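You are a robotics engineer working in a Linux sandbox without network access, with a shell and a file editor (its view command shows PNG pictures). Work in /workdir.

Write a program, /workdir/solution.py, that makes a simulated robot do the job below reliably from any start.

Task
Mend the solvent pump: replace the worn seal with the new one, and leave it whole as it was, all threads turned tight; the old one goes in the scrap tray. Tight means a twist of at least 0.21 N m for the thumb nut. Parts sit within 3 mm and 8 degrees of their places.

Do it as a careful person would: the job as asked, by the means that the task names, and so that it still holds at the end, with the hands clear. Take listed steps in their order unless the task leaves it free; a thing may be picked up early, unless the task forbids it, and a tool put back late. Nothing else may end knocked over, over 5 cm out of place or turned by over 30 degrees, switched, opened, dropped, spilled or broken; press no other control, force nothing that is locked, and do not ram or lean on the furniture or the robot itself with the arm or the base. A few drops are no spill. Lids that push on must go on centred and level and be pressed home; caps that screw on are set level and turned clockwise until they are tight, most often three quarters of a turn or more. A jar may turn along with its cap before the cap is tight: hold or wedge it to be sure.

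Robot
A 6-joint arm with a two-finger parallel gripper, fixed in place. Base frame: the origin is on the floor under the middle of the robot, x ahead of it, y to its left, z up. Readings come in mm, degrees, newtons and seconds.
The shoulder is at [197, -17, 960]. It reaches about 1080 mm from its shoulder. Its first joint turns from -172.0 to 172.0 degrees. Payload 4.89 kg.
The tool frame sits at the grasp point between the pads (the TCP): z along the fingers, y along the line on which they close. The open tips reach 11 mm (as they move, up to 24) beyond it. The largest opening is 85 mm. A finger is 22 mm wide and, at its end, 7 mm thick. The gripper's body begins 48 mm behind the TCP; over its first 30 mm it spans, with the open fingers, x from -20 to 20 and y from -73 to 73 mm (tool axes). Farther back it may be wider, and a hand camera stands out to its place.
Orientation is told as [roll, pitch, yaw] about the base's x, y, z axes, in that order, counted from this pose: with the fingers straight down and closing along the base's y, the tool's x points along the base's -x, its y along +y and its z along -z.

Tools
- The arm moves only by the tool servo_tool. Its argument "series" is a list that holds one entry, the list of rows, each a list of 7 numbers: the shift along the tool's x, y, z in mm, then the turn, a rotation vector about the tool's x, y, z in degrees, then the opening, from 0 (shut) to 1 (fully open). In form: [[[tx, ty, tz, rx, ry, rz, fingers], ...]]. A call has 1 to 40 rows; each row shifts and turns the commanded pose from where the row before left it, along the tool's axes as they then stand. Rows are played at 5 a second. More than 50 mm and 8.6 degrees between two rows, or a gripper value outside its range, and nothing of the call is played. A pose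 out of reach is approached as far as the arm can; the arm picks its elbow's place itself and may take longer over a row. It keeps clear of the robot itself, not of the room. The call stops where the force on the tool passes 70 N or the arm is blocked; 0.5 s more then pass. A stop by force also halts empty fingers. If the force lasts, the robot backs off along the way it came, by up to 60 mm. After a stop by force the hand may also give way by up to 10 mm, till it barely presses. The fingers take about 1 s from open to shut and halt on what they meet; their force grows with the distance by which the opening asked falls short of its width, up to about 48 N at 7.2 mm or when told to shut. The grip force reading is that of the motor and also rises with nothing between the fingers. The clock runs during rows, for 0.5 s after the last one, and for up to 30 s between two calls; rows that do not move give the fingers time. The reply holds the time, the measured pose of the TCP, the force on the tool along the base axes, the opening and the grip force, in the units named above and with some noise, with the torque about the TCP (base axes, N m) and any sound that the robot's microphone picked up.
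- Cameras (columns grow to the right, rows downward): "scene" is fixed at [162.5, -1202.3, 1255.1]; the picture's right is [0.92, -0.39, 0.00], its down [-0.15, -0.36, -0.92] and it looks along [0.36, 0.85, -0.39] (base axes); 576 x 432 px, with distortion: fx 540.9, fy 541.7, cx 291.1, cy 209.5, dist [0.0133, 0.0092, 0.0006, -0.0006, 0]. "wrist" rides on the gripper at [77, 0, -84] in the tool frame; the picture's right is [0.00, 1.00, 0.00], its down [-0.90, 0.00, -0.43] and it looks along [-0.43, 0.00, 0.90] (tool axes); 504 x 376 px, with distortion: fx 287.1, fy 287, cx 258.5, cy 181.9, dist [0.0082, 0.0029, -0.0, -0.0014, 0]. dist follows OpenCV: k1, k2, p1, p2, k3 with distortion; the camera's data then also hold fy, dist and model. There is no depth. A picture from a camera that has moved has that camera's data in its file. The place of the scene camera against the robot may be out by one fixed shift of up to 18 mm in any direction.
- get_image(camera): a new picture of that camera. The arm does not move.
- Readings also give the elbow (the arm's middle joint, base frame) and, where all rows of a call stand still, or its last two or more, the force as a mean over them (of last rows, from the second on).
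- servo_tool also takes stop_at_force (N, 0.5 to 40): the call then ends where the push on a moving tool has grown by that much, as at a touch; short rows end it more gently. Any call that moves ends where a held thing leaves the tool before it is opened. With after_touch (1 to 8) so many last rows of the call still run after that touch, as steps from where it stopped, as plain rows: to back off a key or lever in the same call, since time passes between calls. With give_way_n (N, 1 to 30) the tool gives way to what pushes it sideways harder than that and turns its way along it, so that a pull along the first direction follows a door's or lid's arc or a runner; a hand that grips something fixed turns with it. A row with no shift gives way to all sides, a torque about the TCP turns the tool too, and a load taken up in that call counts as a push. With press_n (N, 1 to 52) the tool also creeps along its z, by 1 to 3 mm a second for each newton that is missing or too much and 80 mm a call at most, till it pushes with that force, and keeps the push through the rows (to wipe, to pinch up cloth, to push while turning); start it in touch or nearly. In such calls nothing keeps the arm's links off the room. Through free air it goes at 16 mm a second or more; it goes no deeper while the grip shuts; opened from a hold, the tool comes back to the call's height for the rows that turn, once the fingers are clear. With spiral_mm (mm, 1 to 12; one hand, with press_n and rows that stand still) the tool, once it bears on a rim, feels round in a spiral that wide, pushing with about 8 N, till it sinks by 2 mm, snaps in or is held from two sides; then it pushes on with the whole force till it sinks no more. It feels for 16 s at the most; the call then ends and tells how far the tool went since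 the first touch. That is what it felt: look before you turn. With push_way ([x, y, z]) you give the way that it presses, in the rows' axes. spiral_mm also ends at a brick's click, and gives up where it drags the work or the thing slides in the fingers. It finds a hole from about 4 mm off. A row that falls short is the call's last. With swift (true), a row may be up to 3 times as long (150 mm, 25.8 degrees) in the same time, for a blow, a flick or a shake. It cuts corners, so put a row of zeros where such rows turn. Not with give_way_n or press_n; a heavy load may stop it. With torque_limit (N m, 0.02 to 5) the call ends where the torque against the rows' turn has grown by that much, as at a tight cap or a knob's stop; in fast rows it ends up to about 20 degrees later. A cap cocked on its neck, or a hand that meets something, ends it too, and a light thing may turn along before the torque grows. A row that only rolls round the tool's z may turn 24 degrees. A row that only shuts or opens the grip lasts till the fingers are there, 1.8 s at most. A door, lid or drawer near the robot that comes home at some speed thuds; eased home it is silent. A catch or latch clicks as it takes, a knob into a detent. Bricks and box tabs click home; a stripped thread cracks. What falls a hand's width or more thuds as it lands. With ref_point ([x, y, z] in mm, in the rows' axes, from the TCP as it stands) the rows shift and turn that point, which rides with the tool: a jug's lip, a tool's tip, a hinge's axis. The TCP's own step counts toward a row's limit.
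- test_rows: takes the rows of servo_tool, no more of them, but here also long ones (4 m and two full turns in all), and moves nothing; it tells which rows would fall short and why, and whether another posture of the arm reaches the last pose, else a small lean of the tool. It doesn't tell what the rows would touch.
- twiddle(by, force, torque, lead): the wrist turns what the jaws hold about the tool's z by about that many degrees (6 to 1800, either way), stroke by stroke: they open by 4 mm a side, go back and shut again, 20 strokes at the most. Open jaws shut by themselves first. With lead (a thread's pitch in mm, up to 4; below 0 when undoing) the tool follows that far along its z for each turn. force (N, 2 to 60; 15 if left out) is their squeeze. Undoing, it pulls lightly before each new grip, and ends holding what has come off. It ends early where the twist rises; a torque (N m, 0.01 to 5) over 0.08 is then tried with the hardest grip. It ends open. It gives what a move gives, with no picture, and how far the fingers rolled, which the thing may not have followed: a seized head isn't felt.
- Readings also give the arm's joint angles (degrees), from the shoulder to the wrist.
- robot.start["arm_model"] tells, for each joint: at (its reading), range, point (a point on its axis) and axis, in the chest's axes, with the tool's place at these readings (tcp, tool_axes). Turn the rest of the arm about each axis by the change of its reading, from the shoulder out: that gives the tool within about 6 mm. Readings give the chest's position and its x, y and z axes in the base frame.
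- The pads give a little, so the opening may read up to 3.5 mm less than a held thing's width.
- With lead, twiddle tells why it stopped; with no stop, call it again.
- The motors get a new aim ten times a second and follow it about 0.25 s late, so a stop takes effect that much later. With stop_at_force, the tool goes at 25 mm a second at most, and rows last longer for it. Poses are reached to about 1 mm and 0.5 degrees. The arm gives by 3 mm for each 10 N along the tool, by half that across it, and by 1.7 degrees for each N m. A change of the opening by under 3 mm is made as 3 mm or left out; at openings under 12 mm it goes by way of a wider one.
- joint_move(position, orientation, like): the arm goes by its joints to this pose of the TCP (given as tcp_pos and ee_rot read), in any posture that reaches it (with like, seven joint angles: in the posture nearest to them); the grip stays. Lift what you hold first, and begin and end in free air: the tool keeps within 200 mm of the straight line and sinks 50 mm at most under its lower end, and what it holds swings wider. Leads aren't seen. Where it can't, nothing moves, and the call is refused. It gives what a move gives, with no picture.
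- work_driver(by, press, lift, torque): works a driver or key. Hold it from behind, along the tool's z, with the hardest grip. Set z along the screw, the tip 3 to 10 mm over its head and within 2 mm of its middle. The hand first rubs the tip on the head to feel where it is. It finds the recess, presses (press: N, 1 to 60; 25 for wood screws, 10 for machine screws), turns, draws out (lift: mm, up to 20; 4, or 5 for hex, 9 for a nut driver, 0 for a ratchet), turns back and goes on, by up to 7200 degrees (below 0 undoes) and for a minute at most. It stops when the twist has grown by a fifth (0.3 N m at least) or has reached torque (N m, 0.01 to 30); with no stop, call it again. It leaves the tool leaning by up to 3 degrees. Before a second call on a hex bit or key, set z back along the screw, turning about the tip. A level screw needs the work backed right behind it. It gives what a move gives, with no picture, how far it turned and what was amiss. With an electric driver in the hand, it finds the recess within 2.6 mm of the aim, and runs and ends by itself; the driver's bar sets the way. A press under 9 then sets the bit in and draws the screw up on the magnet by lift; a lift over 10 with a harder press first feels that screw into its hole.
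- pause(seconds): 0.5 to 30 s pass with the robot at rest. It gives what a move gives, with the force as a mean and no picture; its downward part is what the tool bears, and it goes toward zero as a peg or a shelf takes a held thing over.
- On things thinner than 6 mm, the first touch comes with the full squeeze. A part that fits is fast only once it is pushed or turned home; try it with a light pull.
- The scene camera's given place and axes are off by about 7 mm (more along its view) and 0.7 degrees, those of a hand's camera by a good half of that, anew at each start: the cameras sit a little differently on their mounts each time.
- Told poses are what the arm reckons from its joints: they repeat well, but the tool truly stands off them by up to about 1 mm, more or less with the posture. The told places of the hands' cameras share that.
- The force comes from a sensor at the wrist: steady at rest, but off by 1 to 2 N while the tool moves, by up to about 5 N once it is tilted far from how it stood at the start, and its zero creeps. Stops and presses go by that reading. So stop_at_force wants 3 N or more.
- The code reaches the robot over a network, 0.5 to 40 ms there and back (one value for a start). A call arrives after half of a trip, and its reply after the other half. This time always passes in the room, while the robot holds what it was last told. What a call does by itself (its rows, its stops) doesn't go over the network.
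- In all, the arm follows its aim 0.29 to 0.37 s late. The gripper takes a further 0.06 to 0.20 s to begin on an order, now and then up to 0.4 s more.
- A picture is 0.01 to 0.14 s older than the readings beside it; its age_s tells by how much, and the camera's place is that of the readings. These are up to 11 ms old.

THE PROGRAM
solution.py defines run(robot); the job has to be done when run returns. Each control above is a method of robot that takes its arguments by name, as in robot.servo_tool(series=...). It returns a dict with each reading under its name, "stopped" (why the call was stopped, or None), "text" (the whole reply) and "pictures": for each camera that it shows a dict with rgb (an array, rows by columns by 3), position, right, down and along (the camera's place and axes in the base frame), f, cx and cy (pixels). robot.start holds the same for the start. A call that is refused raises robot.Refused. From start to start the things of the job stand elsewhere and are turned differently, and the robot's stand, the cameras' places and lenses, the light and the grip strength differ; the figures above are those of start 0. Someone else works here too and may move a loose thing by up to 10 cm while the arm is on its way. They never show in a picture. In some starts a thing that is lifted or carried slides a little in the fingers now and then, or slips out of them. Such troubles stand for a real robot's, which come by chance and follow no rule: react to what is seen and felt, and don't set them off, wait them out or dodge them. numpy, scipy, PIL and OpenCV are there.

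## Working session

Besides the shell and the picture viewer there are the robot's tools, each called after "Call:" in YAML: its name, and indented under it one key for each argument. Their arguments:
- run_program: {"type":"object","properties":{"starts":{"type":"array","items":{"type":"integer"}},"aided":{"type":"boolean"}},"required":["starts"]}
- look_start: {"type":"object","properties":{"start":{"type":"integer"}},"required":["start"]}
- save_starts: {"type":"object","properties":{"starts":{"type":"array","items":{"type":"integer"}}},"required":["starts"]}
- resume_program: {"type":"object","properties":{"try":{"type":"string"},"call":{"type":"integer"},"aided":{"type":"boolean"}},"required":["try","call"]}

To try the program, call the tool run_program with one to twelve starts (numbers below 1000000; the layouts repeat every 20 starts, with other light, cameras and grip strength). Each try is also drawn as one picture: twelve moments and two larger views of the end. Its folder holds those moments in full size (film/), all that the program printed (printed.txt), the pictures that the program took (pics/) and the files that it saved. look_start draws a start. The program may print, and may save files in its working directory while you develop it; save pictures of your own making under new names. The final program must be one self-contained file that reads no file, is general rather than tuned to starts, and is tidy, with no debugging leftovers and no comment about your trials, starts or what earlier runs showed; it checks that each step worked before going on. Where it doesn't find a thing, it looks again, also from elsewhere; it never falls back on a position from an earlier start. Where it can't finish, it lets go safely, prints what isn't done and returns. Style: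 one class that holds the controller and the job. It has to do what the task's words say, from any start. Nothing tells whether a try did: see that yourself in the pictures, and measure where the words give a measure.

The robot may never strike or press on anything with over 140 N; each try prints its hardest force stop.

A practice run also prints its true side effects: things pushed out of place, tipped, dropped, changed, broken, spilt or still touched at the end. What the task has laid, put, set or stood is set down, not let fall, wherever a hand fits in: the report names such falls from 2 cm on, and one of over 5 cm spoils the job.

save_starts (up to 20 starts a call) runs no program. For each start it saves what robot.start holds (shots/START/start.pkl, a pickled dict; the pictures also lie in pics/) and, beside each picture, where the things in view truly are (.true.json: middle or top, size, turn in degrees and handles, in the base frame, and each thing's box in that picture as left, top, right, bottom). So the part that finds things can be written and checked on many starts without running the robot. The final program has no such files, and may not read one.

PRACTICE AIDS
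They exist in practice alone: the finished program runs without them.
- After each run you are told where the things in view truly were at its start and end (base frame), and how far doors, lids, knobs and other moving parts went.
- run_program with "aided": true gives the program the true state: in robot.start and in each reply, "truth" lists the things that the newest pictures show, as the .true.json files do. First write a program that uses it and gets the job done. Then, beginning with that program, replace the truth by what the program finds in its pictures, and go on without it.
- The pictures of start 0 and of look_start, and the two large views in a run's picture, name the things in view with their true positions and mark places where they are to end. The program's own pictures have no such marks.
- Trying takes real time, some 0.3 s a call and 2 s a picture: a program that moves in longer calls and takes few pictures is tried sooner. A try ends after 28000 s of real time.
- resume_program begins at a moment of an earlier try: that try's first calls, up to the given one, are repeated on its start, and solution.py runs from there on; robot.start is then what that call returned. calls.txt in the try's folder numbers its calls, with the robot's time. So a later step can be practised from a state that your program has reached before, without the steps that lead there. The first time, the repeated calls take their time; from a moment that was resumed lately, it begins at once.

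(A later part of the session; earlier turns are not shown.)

View /tmp/sc0.png

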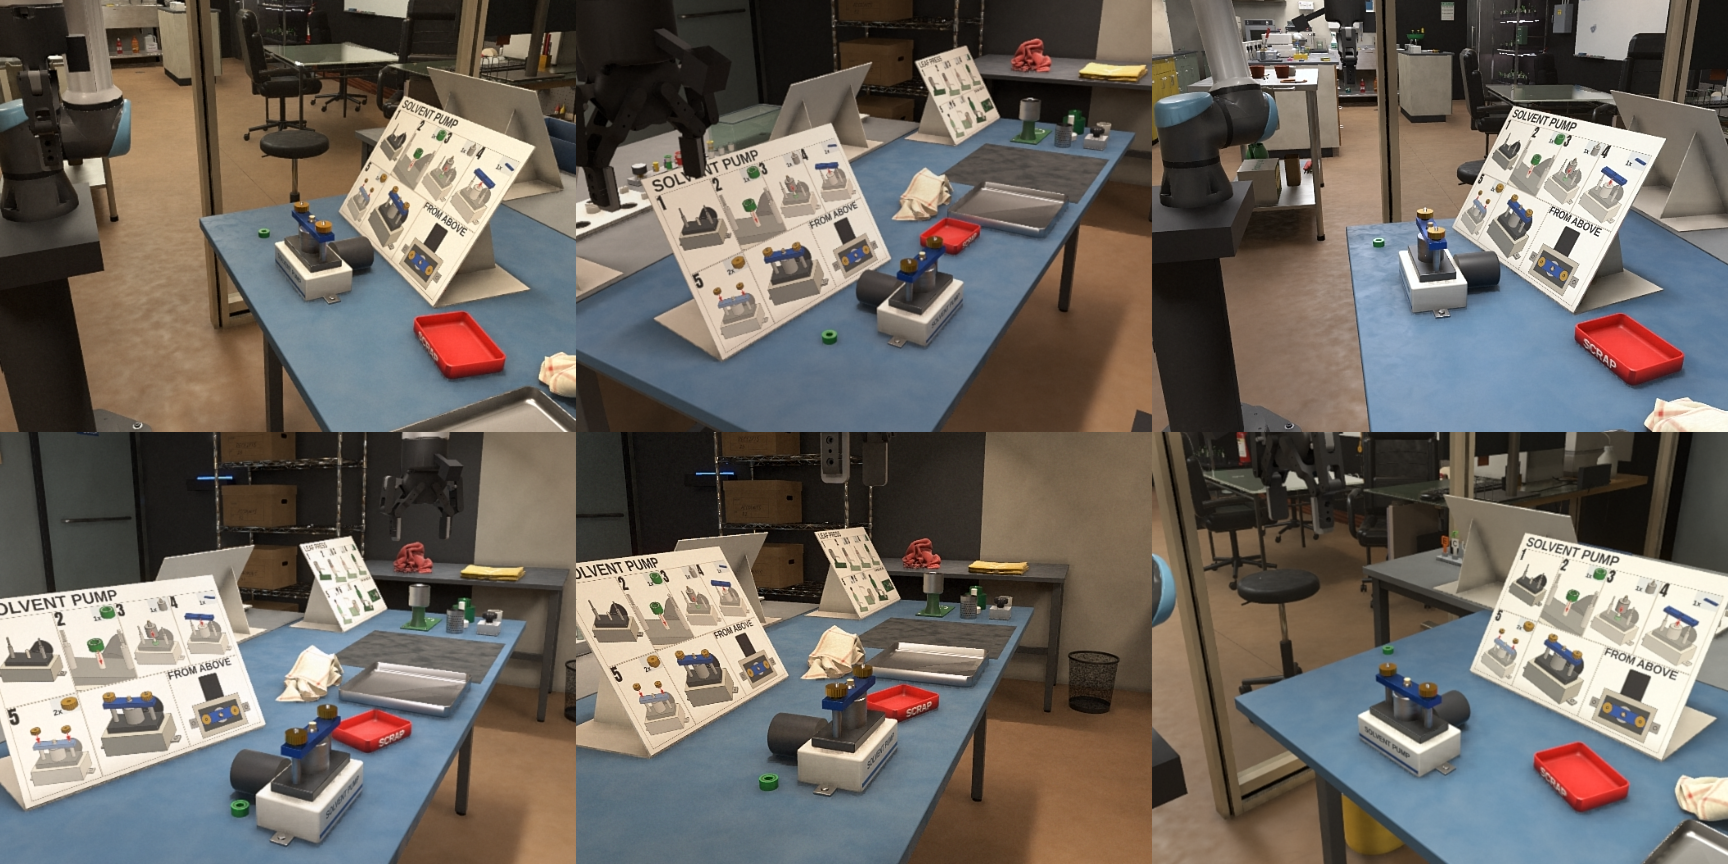

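View /tmp/sc1.png

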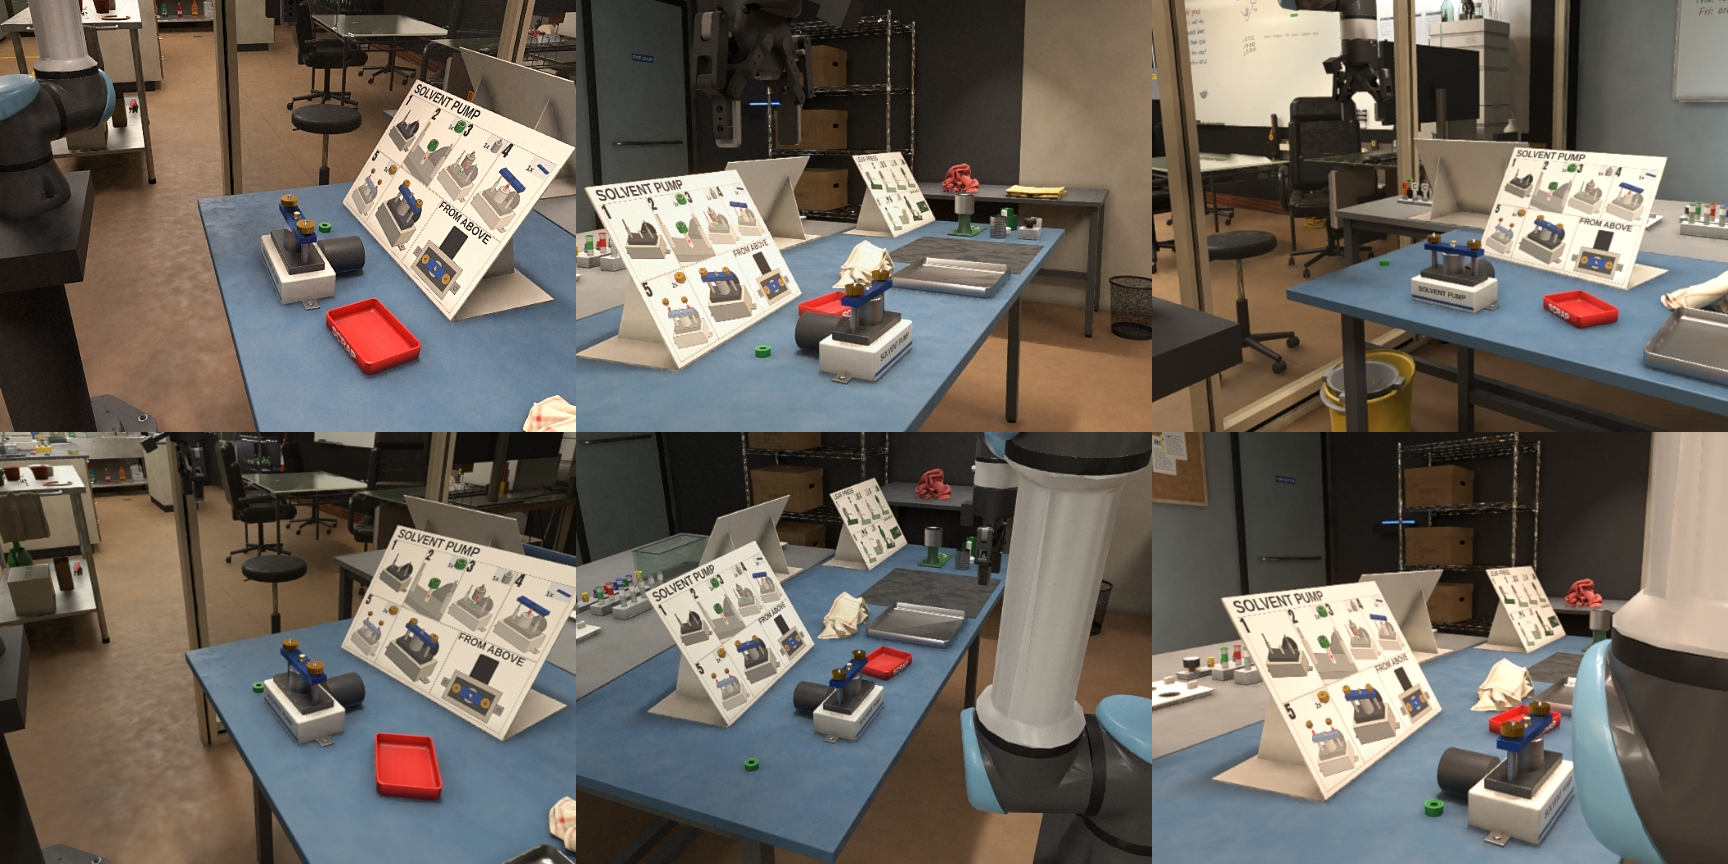

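View /tmp/sc2.png

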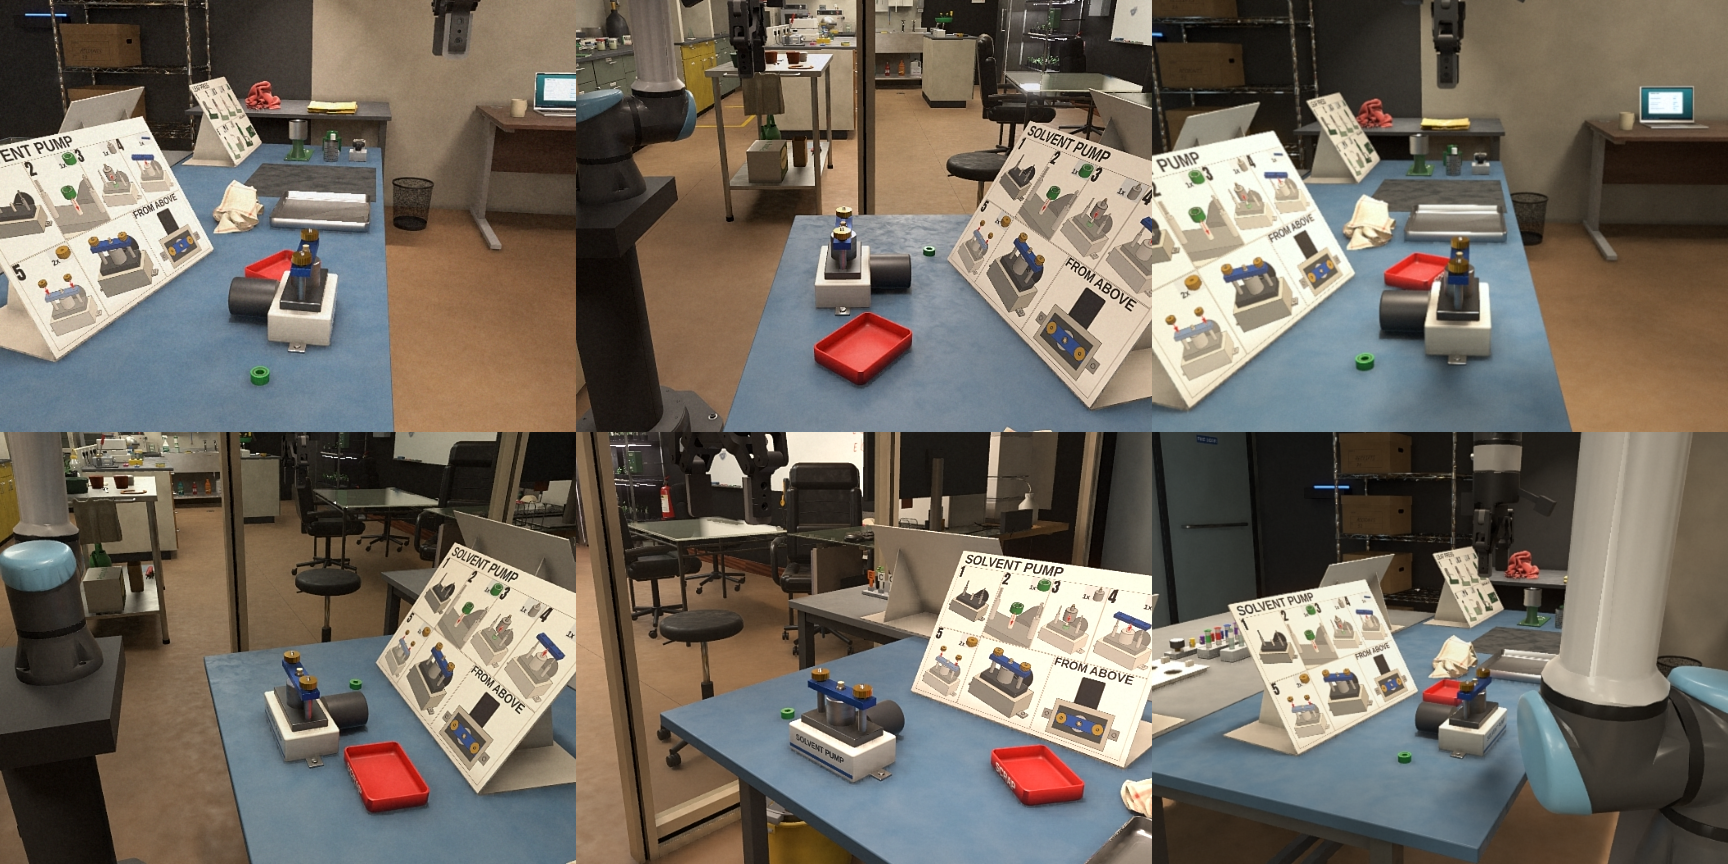

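View /tmp/sc3.png

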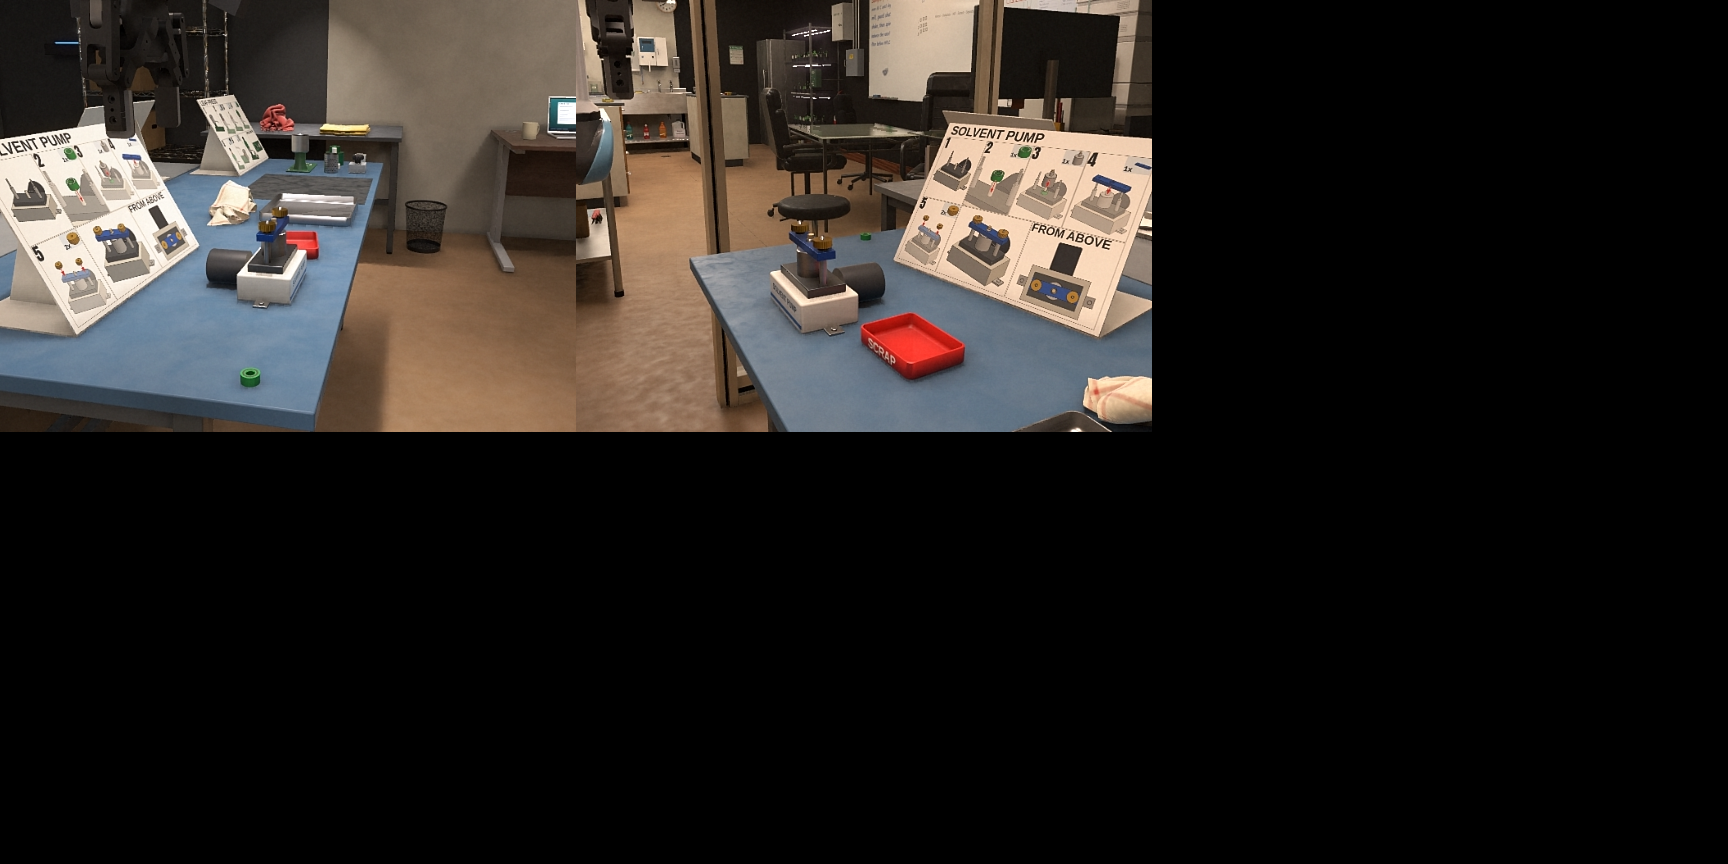

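```bash
mkdir -p /workdir/dev; cd /workdir; cat > dev/base.py <<'E'
import numpy as np, cv2
from scipy.spatial.transform import Rotation as Rot
R0=np.diag([-1.,1.,-1.])
def rot_of(r): return Rot.from_euler('xyz',r['ee_rot'],degrees=True).as_matrix()@R0
def down(yaw,pitch=0,roll=0):
    return Rot.from_euler('xyz',[roll,pitch,yaw],degrees=True).as_matrix()@R0
class B:
    def __init__(s,robot):
        s.robot=robot; s.r=robot.start; s.grip=min(1,s.r['finger_gap']/85)
    @property
    def p(s): return np.array(s.r['tcp_pos'],float)
    @property
    def R(s): return rot_of(s.r)
    def rows(s,p,R=None,grip=None,step=40,astep=8,n=None):
        R=s.R if R is None else R
        if grip is not None: s.grip=grip
        p0,Ra=s.p,s.R
        rv=Rot.from_matrix(Ra.T@R).as_rotvec()
        d=np.array(p,float)-p0
        if n is None: n=int(max(1,np.ceil(np.linalg.norm(d)/step),np.ceil(np.degrees(np.linalg.norm(rv))/astep)))
        out=[]
        for i in range(n):
            Ri=Ra@Rot.from_rotvec(rv*i/n).as_matrix()
            out.append([*map(float,Ri.T@d/n),*map(float,np.degrees(rv)/n),float(s.grip)])
        return out
    def servo(s,rows,tag='',**k):
        s.r=s.robot.servo_tool(series=[rows],**k); s.show(tag); return s.r
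    def show(s,tag=''):
        r=s.r
        print(tag,'t',r['time_s'],'p',r['tcp_pos'],'rot',r['ee_rot'],'F',r['force'],'T',r.get('wrist_torque'),'gap',r['finger_gap'],'gf',r['grasp_force'],'stop',r['stopped'],'pics',list(r.get('pictures',{})))
    def go(s,p,R=None,grip=None,step=40,tag='go',hold=0,**k):
        rows=s.rows(p,R,grip,step)
        rows+= [[0,0,0,0,0,0,float(s.grip)]]*hold
        return s.servo(rows,tag,**k)
    def jaws(s,mm,tag='jaws'):
        s.grip=mm/85
        return s.servo([[0,0,0,0,0,0,float(s.grip)]],tag)
    def pic(s,cam='wrist'):
        r=s.robot.get_image(camera=cam); s.last=r
        return r['pictures'][cam]
    def things(s,name,r=None):
        return [t for t in (r or s.robot.start)['truth'] if t['name']==name]
E
cat > dev/e1.py <<'E'
def run(robot):
    b=B(robot)
    print(robot.start['truth'])
    P=np.array([515,-400,867.])
    b.go([400,-400,1072],down(0))
    print(b.r['text']); print(b.r.keys())
    b.pic(); print(b.last['text']); print(b.last.keys())
    b.go(P+[0,0,120],down(0)); b.pic()
    b.go(P+[0,0,40],down(0)); b.pic()
    b.go(P+[0,47,30],down(0)); b.pic()
    b.go(P+[50,0,50],down(0,25)); b.pic()
    b.go(P+[0,0,100],down(0,0))
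    b.go(P+[-70,0,20],down(0,-20)); b.pic()
    b.go(P+[-60,0,-10],down(0,-40)); b.pic()
    b.go(P+[-70,0,100],down(0,-30))
    b.go(P+[150,90,130],down(0,-30)); b.pic()
    b.go(P+[150,-90,130],down(0,-30)); b.pic()
    b.go(P+[150,90,60],down(0,-20)); b.pic()
E
cat dev/base.py dev/e1.py > solution.py
```

```text
(no output)
```

Call:
run_program:
  starts: [0]
  aided: true

```text
start 0: the program ran to its end; ended at 18 s after 22 calls; force stops 0; side effects: none; picture: runs/003_start0/film.png
truly, at the start (base frame, mm): new seal middle [492.0, -202.0, 746.0], turned -154.0 degrees; pump head middle [515.0, -400.0, 831.0], turned -90.0 degrees; clamp bar middle [515.0, -400.0, 846.0], turned -90.0 degrees; thumb nut middle [515.0, -353.0, 860.0], turned -90.0 degrees; thumb nut middle [515.0, -447.0, 860.0], turned -90.0 degrees; scrap top [624.0, -678.0, 744.0], turned -101.0 degrees
truly, at the end (base frame, mm): new seal middle [492.0, -202.0, 746.0], turned -154.0 degrees; pump head middle [515.0, -400.0, 831.0], turned -90.0 degrees; clamp bar middle [515.0, -400.0, 846.0], turned -90.0 degrees; thumb nut middle [515.0, -353.0, 860.0], turned -90.0 degrees; thumb nut middle [515.0, -447.0, 860.0], turned -90.0 degrees; scrap top [624.0, -678.0, 744.0], turned -101.0 degrees; pump leaflet middle [771.0, -374.0, 873.0], turned -95.0 degrees; scrap tray middle [624.0, -678.0, 752.0], turned -101.0 degrees
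7.0, 860.0], 'size': [28.0, 28.0, 15.0], 'yaw': -90.0, 'tilt': 0, 'foot_top_z': [852.0, 867.0]}, {'name': 'scrap', 'top': [624.0, -678.0, 744.0], 'size': [114.0, 84.0], 'yaw': -101.0}]
go t 2.4 p [400.0, -399.9, 1072.2] rot [0.0, 0.1, 0.0] F [-0.4, -0.6, -0.1] T [0.09, -0.06, 0.01] gap 85.0 gf 0.0 stop None pics []
time_s: 2.4
tcp_pos: [400.0, -399.9, 1072.2]
ee_rot: [0.0, 0.1, 0.0]
force: [-0.4, -0.6, -0.1]
wrist_torque: [0.09, -0.06, 0.01]
finger_gap: 85.0
grasp_force: 0.0
joint angles: [-64.4, 2.9, 0.0, 97.4, 100.3, 90.1, -64.4]
elbow: [75.9, -17.0, 1384.0]
joints allow a turn about the tool's z of: [240.0, -110.0]
chest position: [0.1, -0.1, 960.1]
chest axes: [[1.0, 0.0001, 0.0], [-0.0001, 1.0, 0.0], [0.0, 0.0, 1.0]]
dict_keys(['stopped', 'text', 'time_s', 'tcp_pos', 'ee_rot', 'force', 'wrist_torque', 'finger_gap', 'grasp_force', 'joint angles', 'elbow', "joints allow a turn about the tool's z of", 'chest position', 'chest axes', 'truth', 'pictures'])
taken
dict_keys(['stopped', 'text', 'taken', 'truth', 'pictures'])
go t 4.0 p [515.8, -400.1, 986.7] rot [0.0, 0.1, 0.0] F [-0.3, -0.1, -0.4] T [0.01, -0.05, 0.0] gap 85.0 gf 0.1 stop None pics []
go t 5.0 p [514.8, -399.9, 906.7] rot [0.1, -0.2, 0.0] F [0.4, -0.1, 0.4] T [0.0, 0.05, -0.01] gap 85.0 gf 0.1 stop None pics []
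go t 6.1 p [515.2, -352.9, 897.3] rot [0.0, 0.1, 0.0] F [0.1, -0.4, -0.4] T [0.07, 0.02, 0.0] gap 85.0 gf 0.0 stop None pics []
go t 7.5 p [564.4, -399.5, 917.6] rot [-0.1, 24.8, -0.1] F [-0.1, -0.6, 0.5] T [0.07, -0.04, -0.07] gap 85.0 gf 0.2 stop None pics []
go t 8.9 p [515.4, -400.3, 966.2] rot [0.0, 0.0, 0.0] F [0.3, -0.4, -0.6] T [0.06, 0.07, 0.0] gap 85.0 gf 0.1 stop None pics []
go t 10.1 p [444.3, -400.3, 887.4] rot [-0.1, -20.2, 0.2] F [-0.7, 0.9, -0.6] T [-0.13, -0.12, -0.02] gap 85.0 gf 0.0 stop None pics []
go t 11.4 p [455.5, -400.3, 857.3] rot [0.2, -39.8, -0.1] F [-0.6, 2.1, 0.0] T [-0.24, -0.08, -0.15] gap 85.0 gf 0.1 stop None pics []
go t 12.6 p [444.2, -399.6, 966.9] rot [-0.2, -29.8, -0.1] F [0.3, 0.7, -1.1] T [-0.1, -0.05, -0.04] gap 85.0 gf 0.0 stop None pics []
go t 14.6 p [666.0, -309.1, 997.6] rot [0.1, -30.0, -0.2] F [-0.2, 1.1, -0.7] T [-0.14, -0.1, -0.06] gap 85.0 gf 0.0 stop None pics []
go t 16.2 p [665.2, -491.1, 996.9] rot [0.3, -30.2, -0.2] F [-0.3, 1.3, -0.4] T [-0.15, -0.07, -0.06] gap 85.0 gf 0.0 stop None pics []
go t 17.8 p [663.9, -309.4, 926.2] rot [-0.2, -20.1, 0.2] F [-1.0, 1.0, -0.7] T [-0.14, -0.15, -0.06] gap 85.0 gf 0.0 stop None pics []
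```

```bash
cd /workdir; ls runs/003_start0 runs/003_start0/pics; cat runs/003_start0/calls.txt | head; cat > dev/mont.py <<'E'
import sys,numpy as np
from PIL import Image,ImageDraw
# usage: mont.py out cols scale files...
out,cols,sc=sys.argv[1],int(sys.argv[2]),float(sys.argv[3]); fs=sys.argv[4:]
ims=[]
for f in fs:
    crop=None
    if '@' in f: f,c=f.split('@'); crop=tuple(map(int,c.split(',')))
    im=Image.open(f).convert('RGB')
    if crop: im=im.crop(crop)
    im=im.resize((int(im.width*sc),int(im.height*sc)),Image.BICUBIC)
    ImageDraw.Draw(im).text((3,3),'/'.join(f.split('/')[-3::2]),fill=(255,255,0)); ims.append(im)
w=max(i.width for i in ims);h=max(i.height for i in ims)
M=Image.new('RGB',(w*cols,h*((len(ims)+cols-1)//cols)))
for k,i in enumerate(ims): M.paste(i,(w*(k%cols),h*(k//cols)))
M.save(out)
E
python3 dev/mont.py /tmp/m.png 3 1.2 $(ls runs/003_start0/pics/*wrist.png | sed -n 2,10p)
```

```text
runs/003_start0:
calls.txt
film
film.png
pics
printed.txt
solution.py

runs/003_start0/pics:
000_scene.json
000_scene.png
000_wrist.json
000_wrist.png
002_wrist.json
002_wrist.png
004_wrist.json
004_wrist.png
006_wrist.json
006_wrist.png
009_wrist.json
009_wrist.png
011_wrist.json
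011_wrist.png
014_wrist.json
014_wrist.png
017_wrist.json
017_wrist.png
020_wrist.json
020_wrist.png
022_wrist.json
022_wrist.png
025_wrist.json
025_wrist.png
1 2.4 s servo_tool
2 2.4 s get_image
3 4.0 s servo_tool
4 4.0 s get_image
5 5.0 s servo_tool
6 5.0 s get_image
7 6.1 s servo_tool
8 6.1 s get_image
9 7.5 s servo_tool
10 7.5 s get_image
```

View /tmp/m.png

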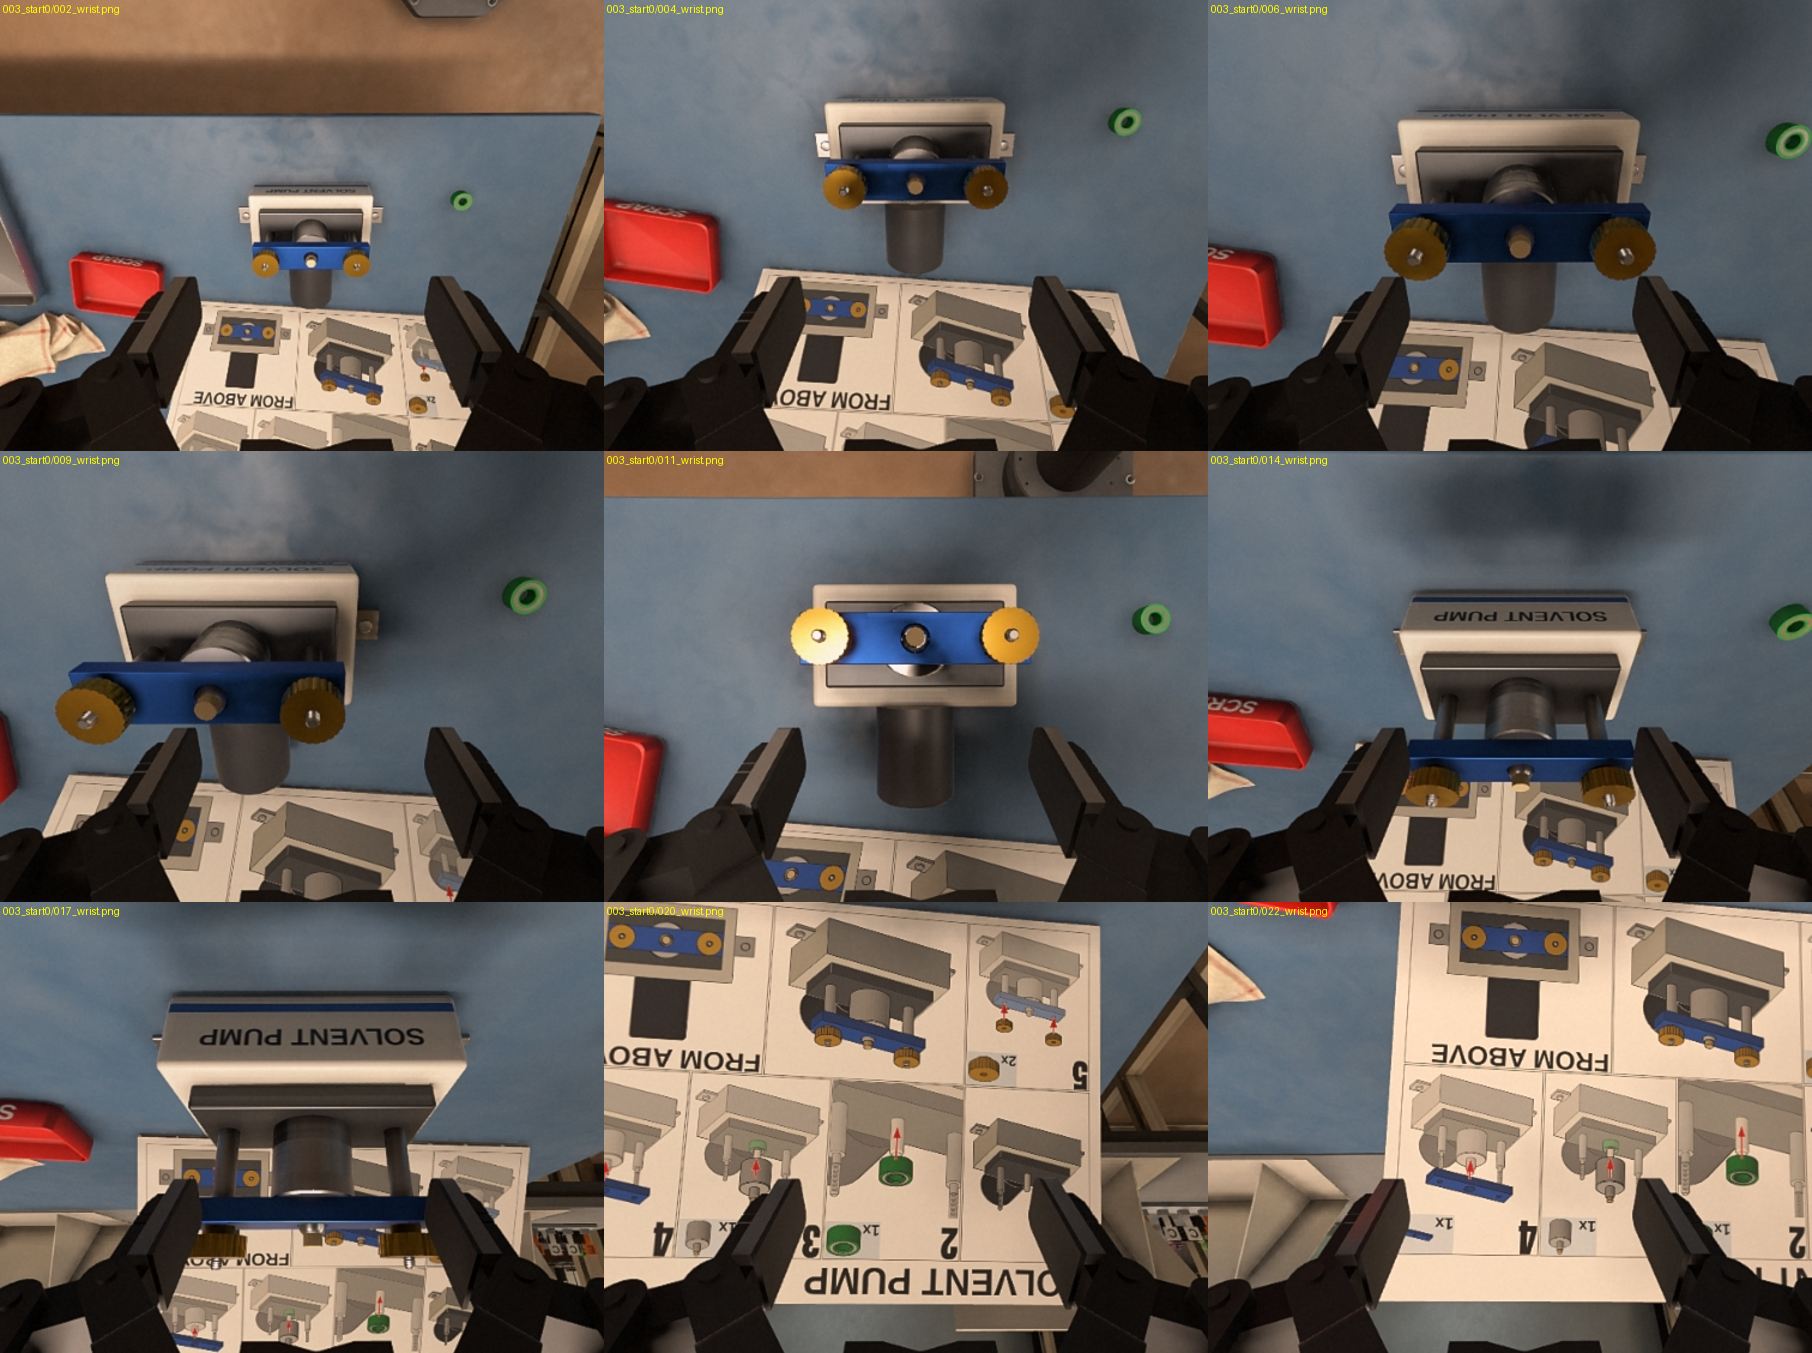

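```bash
cd /workdir; python3 -c "
from PIL import Image
a=Image.open('runs/003_start0/pics/025_wrist.png').rotate(180).resize((1260,940),Image.BICUBIC)
b=Image.open('runs/003_start0/pics/020_wrist.png').rotate(180).crop((60,60,504,376)).resize((1332,948),Image.BICUBIC)
b.save('/tmp/b.png');a.save('/tmp/a.png')"
```

```text
(no output)
```

View /tmp/b.png

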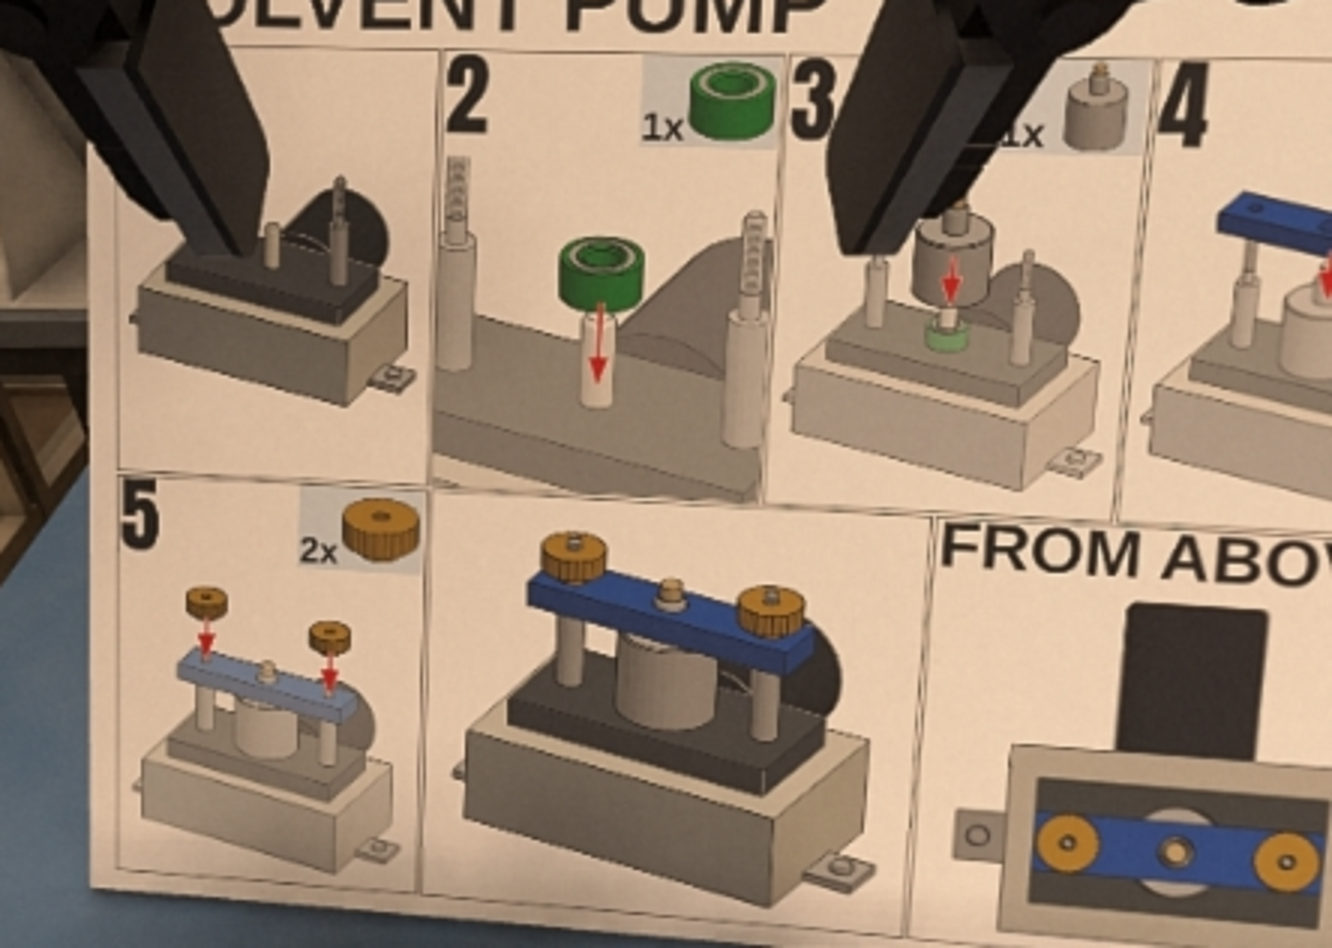

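```bash
cd /workdir; cat > dev/e2.py <<'E'
def run(robot):
    b=B(robot)
    b.go([440,-560,1000],down(0))
    for g in (85,60,44,28,0):
        b.go([440,-560,775],down(0),grip=g/85,hold=4)
        b.go([440,-560,745],stop_at_force=4,step=2,tag=f'touch {g}')
        print(b.r['text'].split('\n')[0])
        b.r=robot.pause(seconds=0.5); b.show('pause')
        b.servo([[0,0,0,0,0,0,b.grip]]*3,'still')
        b.servo([[0,0,-10,0,0,0,b.grip]],'up10')
    b.go([440,-560,930],down(0),grip=45/85)
    N=np.array([515,-447,878.5])
    b.go(N+[0,0,40],down(0),hold=2); b.pic()
    b.go(N,down(0),hold=2); b.pic()
    for i in range(6):
        b.r=robot.twiddle(by=-360,force=20,torque=0.6,lead=-2); b.show('tw'); print(b.r['text'].split('chest axes')[1]); print(b.r['text'].split('time_s')[0])
        b.pic(); print(b.things('thumb nut',b.last))
        if b.r['finger_gap']<30: break
E
cat dev/base.py dev/e2.py > solution.py
```

```text
(no output)
```

Call:
run_program:
  starts: [0]
  aided: true

```text
start 0: the program ran to its end; ended at 260 s after 43 calls; force stops 0; side effects: none; picture: runs/004_start0/film.png
truly, at the start (base frame, mm): new seal middle [492.0, -202.0, 746.0], turned -154.0 degrees; pump head middle [515.0, -400.0, 831.0], turned -90.0 degrees; clamp bar middle [515.0, -400.0, 846.0], turned -90.0 degrees; thumb nut middle [515.0, -353.0, 860.0], turned -90.0 degrees; thumb nut middle [515.0, -447.0, 860.0], turned -90.0 degrees; scrap top [624.0, -678.0, 744.0], turned -101.0 degrees
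truly, at the end (base frame, mm): new seal middle [492.0, -202.0, 746.0], turned -154.0 degrees; pump head middle [515.0, -400.0, 831.0], turned -90.0 degrees; clamp bar middle [515.0, -400.0, 846.0], turned -90.0 degrees; thumb nut middle [515.0, -353.0, 860.0], turned -90.0 degrees; thumb nut middle [515.0, -447.0, 866.0], turned -92.0 degrees; scrap top [624.0, -678.0, 744.0], turned -101.0 degrees; pump leaflet middle [771.0, -374.0, 873.0], turned -95.0 degrees; scrap tray middle [624.0, -678.0, 752.0], turned -101.0 degrees
15.2, -447.1, 882.9] rot [-0.4, -0.3, 0.2] F [-0.4, -0.2, 0.0] T [0.03, -0.06, 0.02] gap 41.7 gf 0.0 stop None pics []
: [[1.0, 0.0, 0.0], [0.0, 1.0, 0.0], [0.0, 0.0, 1.0]]
fingers rolled: -360.0
strokes: 4

[{'name': 'thumb nut', 'centre': [515.0, -353.0, 860.0], 'size': [28.0, 28.0, 15.0], 'yaw': -90.0, 'tilt': 0, 'foot_top_z': [852.0, 867.0]}, {'name': 'thumb nut', 'centre': [515.0, -447.0, 862.0], 'size': [28.0, 28.0, 15.0], 'yaw': -90.0, 'tilt': 0, 'foot_top_z': [854.0, 869.0]}]
tw t 151.4 p [514.8, -447.1, 884.2] rot [0.2, -0.6, 0.3] F [-0.2, -0.1, 0.0] T [0.02, -0.01, 0.0] gap 41.7 gf 0.1 stop None pics []
: [[1.0, 0.0, 0.0], [0.0, 1.0, 0.0], [0.0, 0.0, 1.0]]
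fingers rolled: -360.0
strokes: 4

[{'name': 'thumb nut', 'centre': [515.0, -353.0, 860.0], 'size': [28.0, 28.0, 15.0], 'yaw': -90.0, 'tilt': 0, 'foot_top_z': [852.0, 867.0]}, {'name': 'thumb nut', 'centre': [515.0, -447.0, 863.0], 'size': [28.0, 28.0, 15.0], 'yaw': -90.0, 'tilt': 0, 'foot_top_z': [855.0, 870.0]}]
tw t 187.9 p [514.9, -447.5, 886.1] rot [1.1, -0.6, 0.2] F [-0.1, 0.3, -0.5] T [-0.04, -0.02, 0.0] gap 41.7 gf 0.3 stop None pics []
: [[1.0, 0.0, 0.0], [0.0, 1.0, 0.0], [0.0, 0.0, 1.0]]
fingers rolled: -360.0
strokes: 4

[{'name': 'thumb nut', 'centre': [515.0, -353.0, 860.0], 'size': [28.0, 28.0, 15.0], 'yaw': -90.0, 'tilt': 0, 'foot_top_z': [852.0, 867.0]}, {'name': 'thumb nut', 'centre': [515.0, -447.0, 864.0], 'size': [28.0, 28.0, 15.0], 'yaw': -91.0, 'tilt': 0, 'foot_top_z': [856.0, 871.0]}]
tw t 224.3 p [514.4, -447.8, 887.8] rot [1.7, -0.5, 0.2] F [0.0, -0.1, -0.3] T [0.03, 0.01, 0.0] gap 42.1 gf 0.1 stop None pics []
: [[1.0, 0.0, 0.0], [0.0, 1.0, 0.0], [0.0, 0.0, 1.0]]
fingers rolled: -360.0
strokes: 4

[{'name': 'thumb nut', 'centre': [515.0, -353.0, 860.0], 'size': [28.0, 28.0, 15.0], 'yaw': -90.0, 'tilt': 0, 'foot_top_z': [852.0, 867.0]}, {'name': 'thumb nut', 'centre': [515.0, -447.0, 865.0], 'size': [28.0, 28.0, 15.0], 'yaw': -91.0, 'tilt': 0, 'foot_top_z': [857.0, 872.0]}]
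tw t 260.0 p [514.9, -447.7, 889.3] rot [2.0, -0.3, 0.0] F [-0.4, 0.2, -0.3] T [-0.01, -0.07, -0.01] gap 42.1 gf 0.2 stop None pics []
: [[1.0, 0.0, 0.0], [0.0, 1.0, 0.0], [0.0, 0.0, 1.0]]
fingers rolled: -360.0
strokes: 4

[{'name': 'thumb nut', 'centre': [515.0, -353.0, 860.0], 'size': [28.0, 28.0, 15.0], 'yaw': -90.0, 'tilt': 0, 'foot_top_z': [852.0, 867.0]}, {'name': 'thumb nut', 'centre': [515.0, -447.0, 866.0], 'size': [28.0, 28.0, 15.0], 'yaw': -92.0, 'tilt': 0, 'foot_top_z': [858.0, 873.0]}]
```

```bash
cd /workdir; grep -v "^\[{" runs/004_start0/printed.txt | cut -c1-170 | head -52; python3 dev/mont.py /tmp/m.png 3 1.2 $(ls runs/004_start0/pics/*wrist.png | sed -n '2,4p;9p') runs/004_start0/film/$(ls runs/004_start0/film | tail -1); ls runs/004_start0/film
```

```text
go t 2.6 p [440.6, -559.9, 999.6] rot [0.0, 0.1, 0.0] F [0.0, -0.6, 0.1] T [0.09, 0.01, 0.02] gap 85.0 gf 0.0 stop None pics []
go t 5.2 p [439.5, -560.2, 775.9] rot [0.0, 0.0, 0.0] F [-0.5, -0.1, 0.3] T [0.0, -0.07, -0.01] gap 85.0 gf 0.0 stop None pics []
touch 85 t 8.8 p [439.4, -560.3, 750.9] rot [0.0, 0.0, 0.0] F [0.2, -0.1, 0.5] T [0.03, 0.04, 0.02] gap 85.0 gf 0.3 stop stopped in row 15: the force on the tool changed 
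time_s: 8.8
pause t 9.8 p [439.5, -560.3, 750.9] rot [0.0, 0.0, 0.0] F [-0.2, -0.1, 0.0] T [0.04, -0.01, 0.02] gap 85.0 gf 0.4 stop None pics []
still t 11.0 p [439.5, -560.3, 750.9] rot [0.0, 0.0, 0.0] F [-0.1, 0.2, 0.0] T [0.01, -0.01, 0.02] gap 85.0 gf 0.0 stop None pics []
up10 t 11.8 p [439.5, -559.9, 760.4] rot [0.0, 0.0, 0.0] F [-0.7, 0.1, -0.6] T [-0.02, -0.1, -0.02] gap 85.0 gf 0.0 stop None pics []
go t 13.4 p [440.3, -560.5, 775.0] rot [0.0, 0.0, 0.0] F [0.0, -0.2, -1.1] T [0.03, -0.01, 0.0] gap 60.5 gf 0.0 stop None pics []
touch 60 t 16.1 p [440.1, -560.4, 758.9] rot [0.0, 0.0, 0.0] F [-0.1, 0.5, 0.1] T [-0.09, 0.0, 0.0] gap 60.5 gf 0.1 stop stopped in row 11: the force on the tool changed 
time_s: 16.1
pause t 17.1 p [440.2, -560.4, 758.9] rot [0.0, 0.0, 0.0] F [-0.2, 0.5, 0.0] T [-0.07, -0.01, 0.01] gap 60.5 gf 0.0 stop None pics []
still t 18.3 p [440.2, -560.4, 758.9] rot [0.0, 0.0, 0.0] F [0.0, 0.5, 0.1] T [-0.08, 0.0, 0.0] gap 60.5 gf 0.0 stop None pics []
up10 t 19.1 p [440.3, -560.6, 768.3] rot [0.0, 0.0, 0.0] F [-0.1, 0.3, 0.2] T [-0.05, -0.01, -0.02] gap 60.5 gf 0.0 stop None pics []
go t 20.7 p [439.0, -559.8, 775.8] rot [0.0, 0.0, 0.0] F [0.8, 0.1, -0.1] T [-0.01, 0.12, 0.0] gap 44.5 gf 0.1 stop None pics []
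touch 44 t 23.2 p [440.3, -559.8, 762.0] rot [0.0, 0.0, 0.0] F [-0.5, 0.0, -0.1] T [0.01, -0.08, 0.01] gap 44.5 gf 0.1 stop stopped in row 10: the force on the tool chang
time_s: 23.2
pause t 24.2 p [440.3, -559.8, 762.0] rot [0.0, 0.0, 0.0] F [-0.4, -0.1, 0.1] T [0.03, -0.05, 0.01] gap 44.5 gf 0.1 stop None pics []
still t 25.4 p [440.3, -559.8, 762.0] rot [0.0, 0.0, 0.0] F [-0.6, -0.2, -0.2] T [0.04, -0.09, 0.01] gap 44.5 gf 0.0 stop None pics []
up10 t 26.2 p [440.3, -559.4, 771.7] rot [0.0, 0.0, 0.0] F [-0.4, -0.3, -0.5] T [0.05, -0.06, 0.0] gap 44.5 gf 0.1 stop None pics []
go t 27.8 p [439.9, -560.7, 775.0] rot [0.0, 0.0, 0.0] F [-0.9, 0.0, -0.6] T [-0.01, -0.11, -0.01] gap 28.5 gf 0.1 stop None pics []
touch 28 t 29.9 p [440.0, -560.6, 763.5] rot [0.0, 0.0, 0.0] F [0.0, -0.2, 0.5] T [0.02, -0.02, 0.01] gap 28.5 gf 0.1 stop stopped in row 8: the force on the tool changed
time_s: 29.9
pause t 31.0 p [440.0, -560.6, 763.6] rot [0.0, 0.0, 0.0] F [0.0, 0.0, 0.0] T [0.01, -0.01, 0.0] gap 28.5 gf 0.0 stop None pics []
still t 32.2 p [440.0, -560.6, 763.6] rot [0.0, 0.0, 0.0] F [-0.3, 0.0, 0.1] T [0.0, -0.05, 0.01] gap 28.5 gf 0.0 stop None pics []
up10 t 33.0 p [440.0, -560.2, 773.3] rot [0.0, 0.0, 0.0] F [0.1, -0.2, -0.7] T [0.03, 0.02, -0.01] gap 28.5 gf 0.0 stop None pics []
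go t 34.6 p [440.0, -560.4, 775.4] rot [-0.1, 0.0, 0.0] F [-0.5, 0.4, -0.4] T [-0.06, -0.07, -0.01] gap 0.0 gf 35.4 stop None pics []
touch 0 t 36.8 p [440.0, -560.5, 763.9] rot [0.0, 0.0, 0.0] F [0.0, 0.5, 0.0] T [-0.05, 0.01, 0.02] gap 0.0 gf 35.7 stop stopped in row 9: the force on the tool changed b
time_s: 36.8
pause t 37.8 p [440.0, -560.5, 763.9] rot [-0.1, 0.0, 0.0] F [-0.1, 0.3, 0.1] T [-0.04, 0.01, 0.02] gap 0.0 gf 35.4 stop None pics []
still t 39.0 p [440.0, -560.5, 763.9] rot [-0.1, 0.0, 0.0] F [0.2, 0.2, 0.4] T [-0.02, 0.04, 0.01] gap 0.0 gf 35.2 stop None pics []
up10 t 39.9 p [440.2, -560.0, 773.8] rot [-0.1, 0.0, 0.0] F [0.1, 0.6, -0.1] T [-0.07, 0.01, 0.0] gap 0.0 gf 35.3 stop None pics []
go t 41.3 p [439.7, -560.1, 929.8] rot [-0.2, 0.0, 0.0] F [-0.3, 0.3, -0.2] T [-0.05, -0.04, -0.01] gap 44.5 gf 0.1 stop None pics []
go t 43.1 p [514.8, -447.5, 919.4] rot [0.4, -0.2, 0.0] F [-0.4, -0.6, -0.4] T [0.1, -0.06, -0.02] gap 44.5 gf 0.1 stop None pics []
go t 44.5 p [515.0, -446.4, 878.6] rot [-0.1, -0.1, 0.0] F [0.3, -0.4, 0.0] T [0.05, 0.04, 0.0] gap 44.5 gf 0.1 stop None pics []
tw t 80.0 p [515.4, -447.0, 880.9] rot [-0.6, -0.2, -0.1] F [0.2, -0.4, -0.7] T [0.08, 0.04, 0.0] gap 41.7 gf 0.1 stop None pics []
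: [[1.0, 0.0, 0.0], [0.0, 1.0, 0.0], [0.0, 0.0, 1.0]]
fingers rolled: -360.0
strokes: 4

tw t 116.4 p [515.2, -447.1, 882.9] rot [-0.4, -0.3, 0.2] F [-0.4, -0.2, 0.0] T [0.03, -0.06, 0.02] gap 41.7 gf 0.0 stop None pics []
: [[1.0, 0.0, 0.0], [0.0, 1.0, 0.0], [0.0, 0.0, 1.0]]
fingers rolled: -360.0
strokes: 4

tw t 151.4 p [514.8, -447.1, 884.2] rot [0.2, -0.6, 0.3] F [-0.2, -0.1, 0.0] T [0.02, -0.01, 0.0] gap 41.7 gf 0.1 stop None pics []
: [[1.0, 0.0, 0.0], [0.0, 1.0, 0.0], [0.0, 0.0, 1.0]]
fingers rolled: -360.0
strokes: 4

tw t 187.9 p [514.9, -447.5, 886.1] rot [1.1, -0.6, 0.2] F [-0.1, 0.3, -0.5] T [-0.04, -0.02, 0.0] gap 41.7 gf 0.3 stop None pics []
: [[1.0, 0.0, 0.0], [0.0, 1.0, 0.0], [0.0, 0.0, 1.0]]
fingers rolled: -360.0
00_0s.png
01_5s.png
02_16s.png
03_23s.png
04_30s.png
05_37s.png
06_80s.png
07_116s.png
08_151s.png
09_188s.png
10_260s.png
11_260s.png
```

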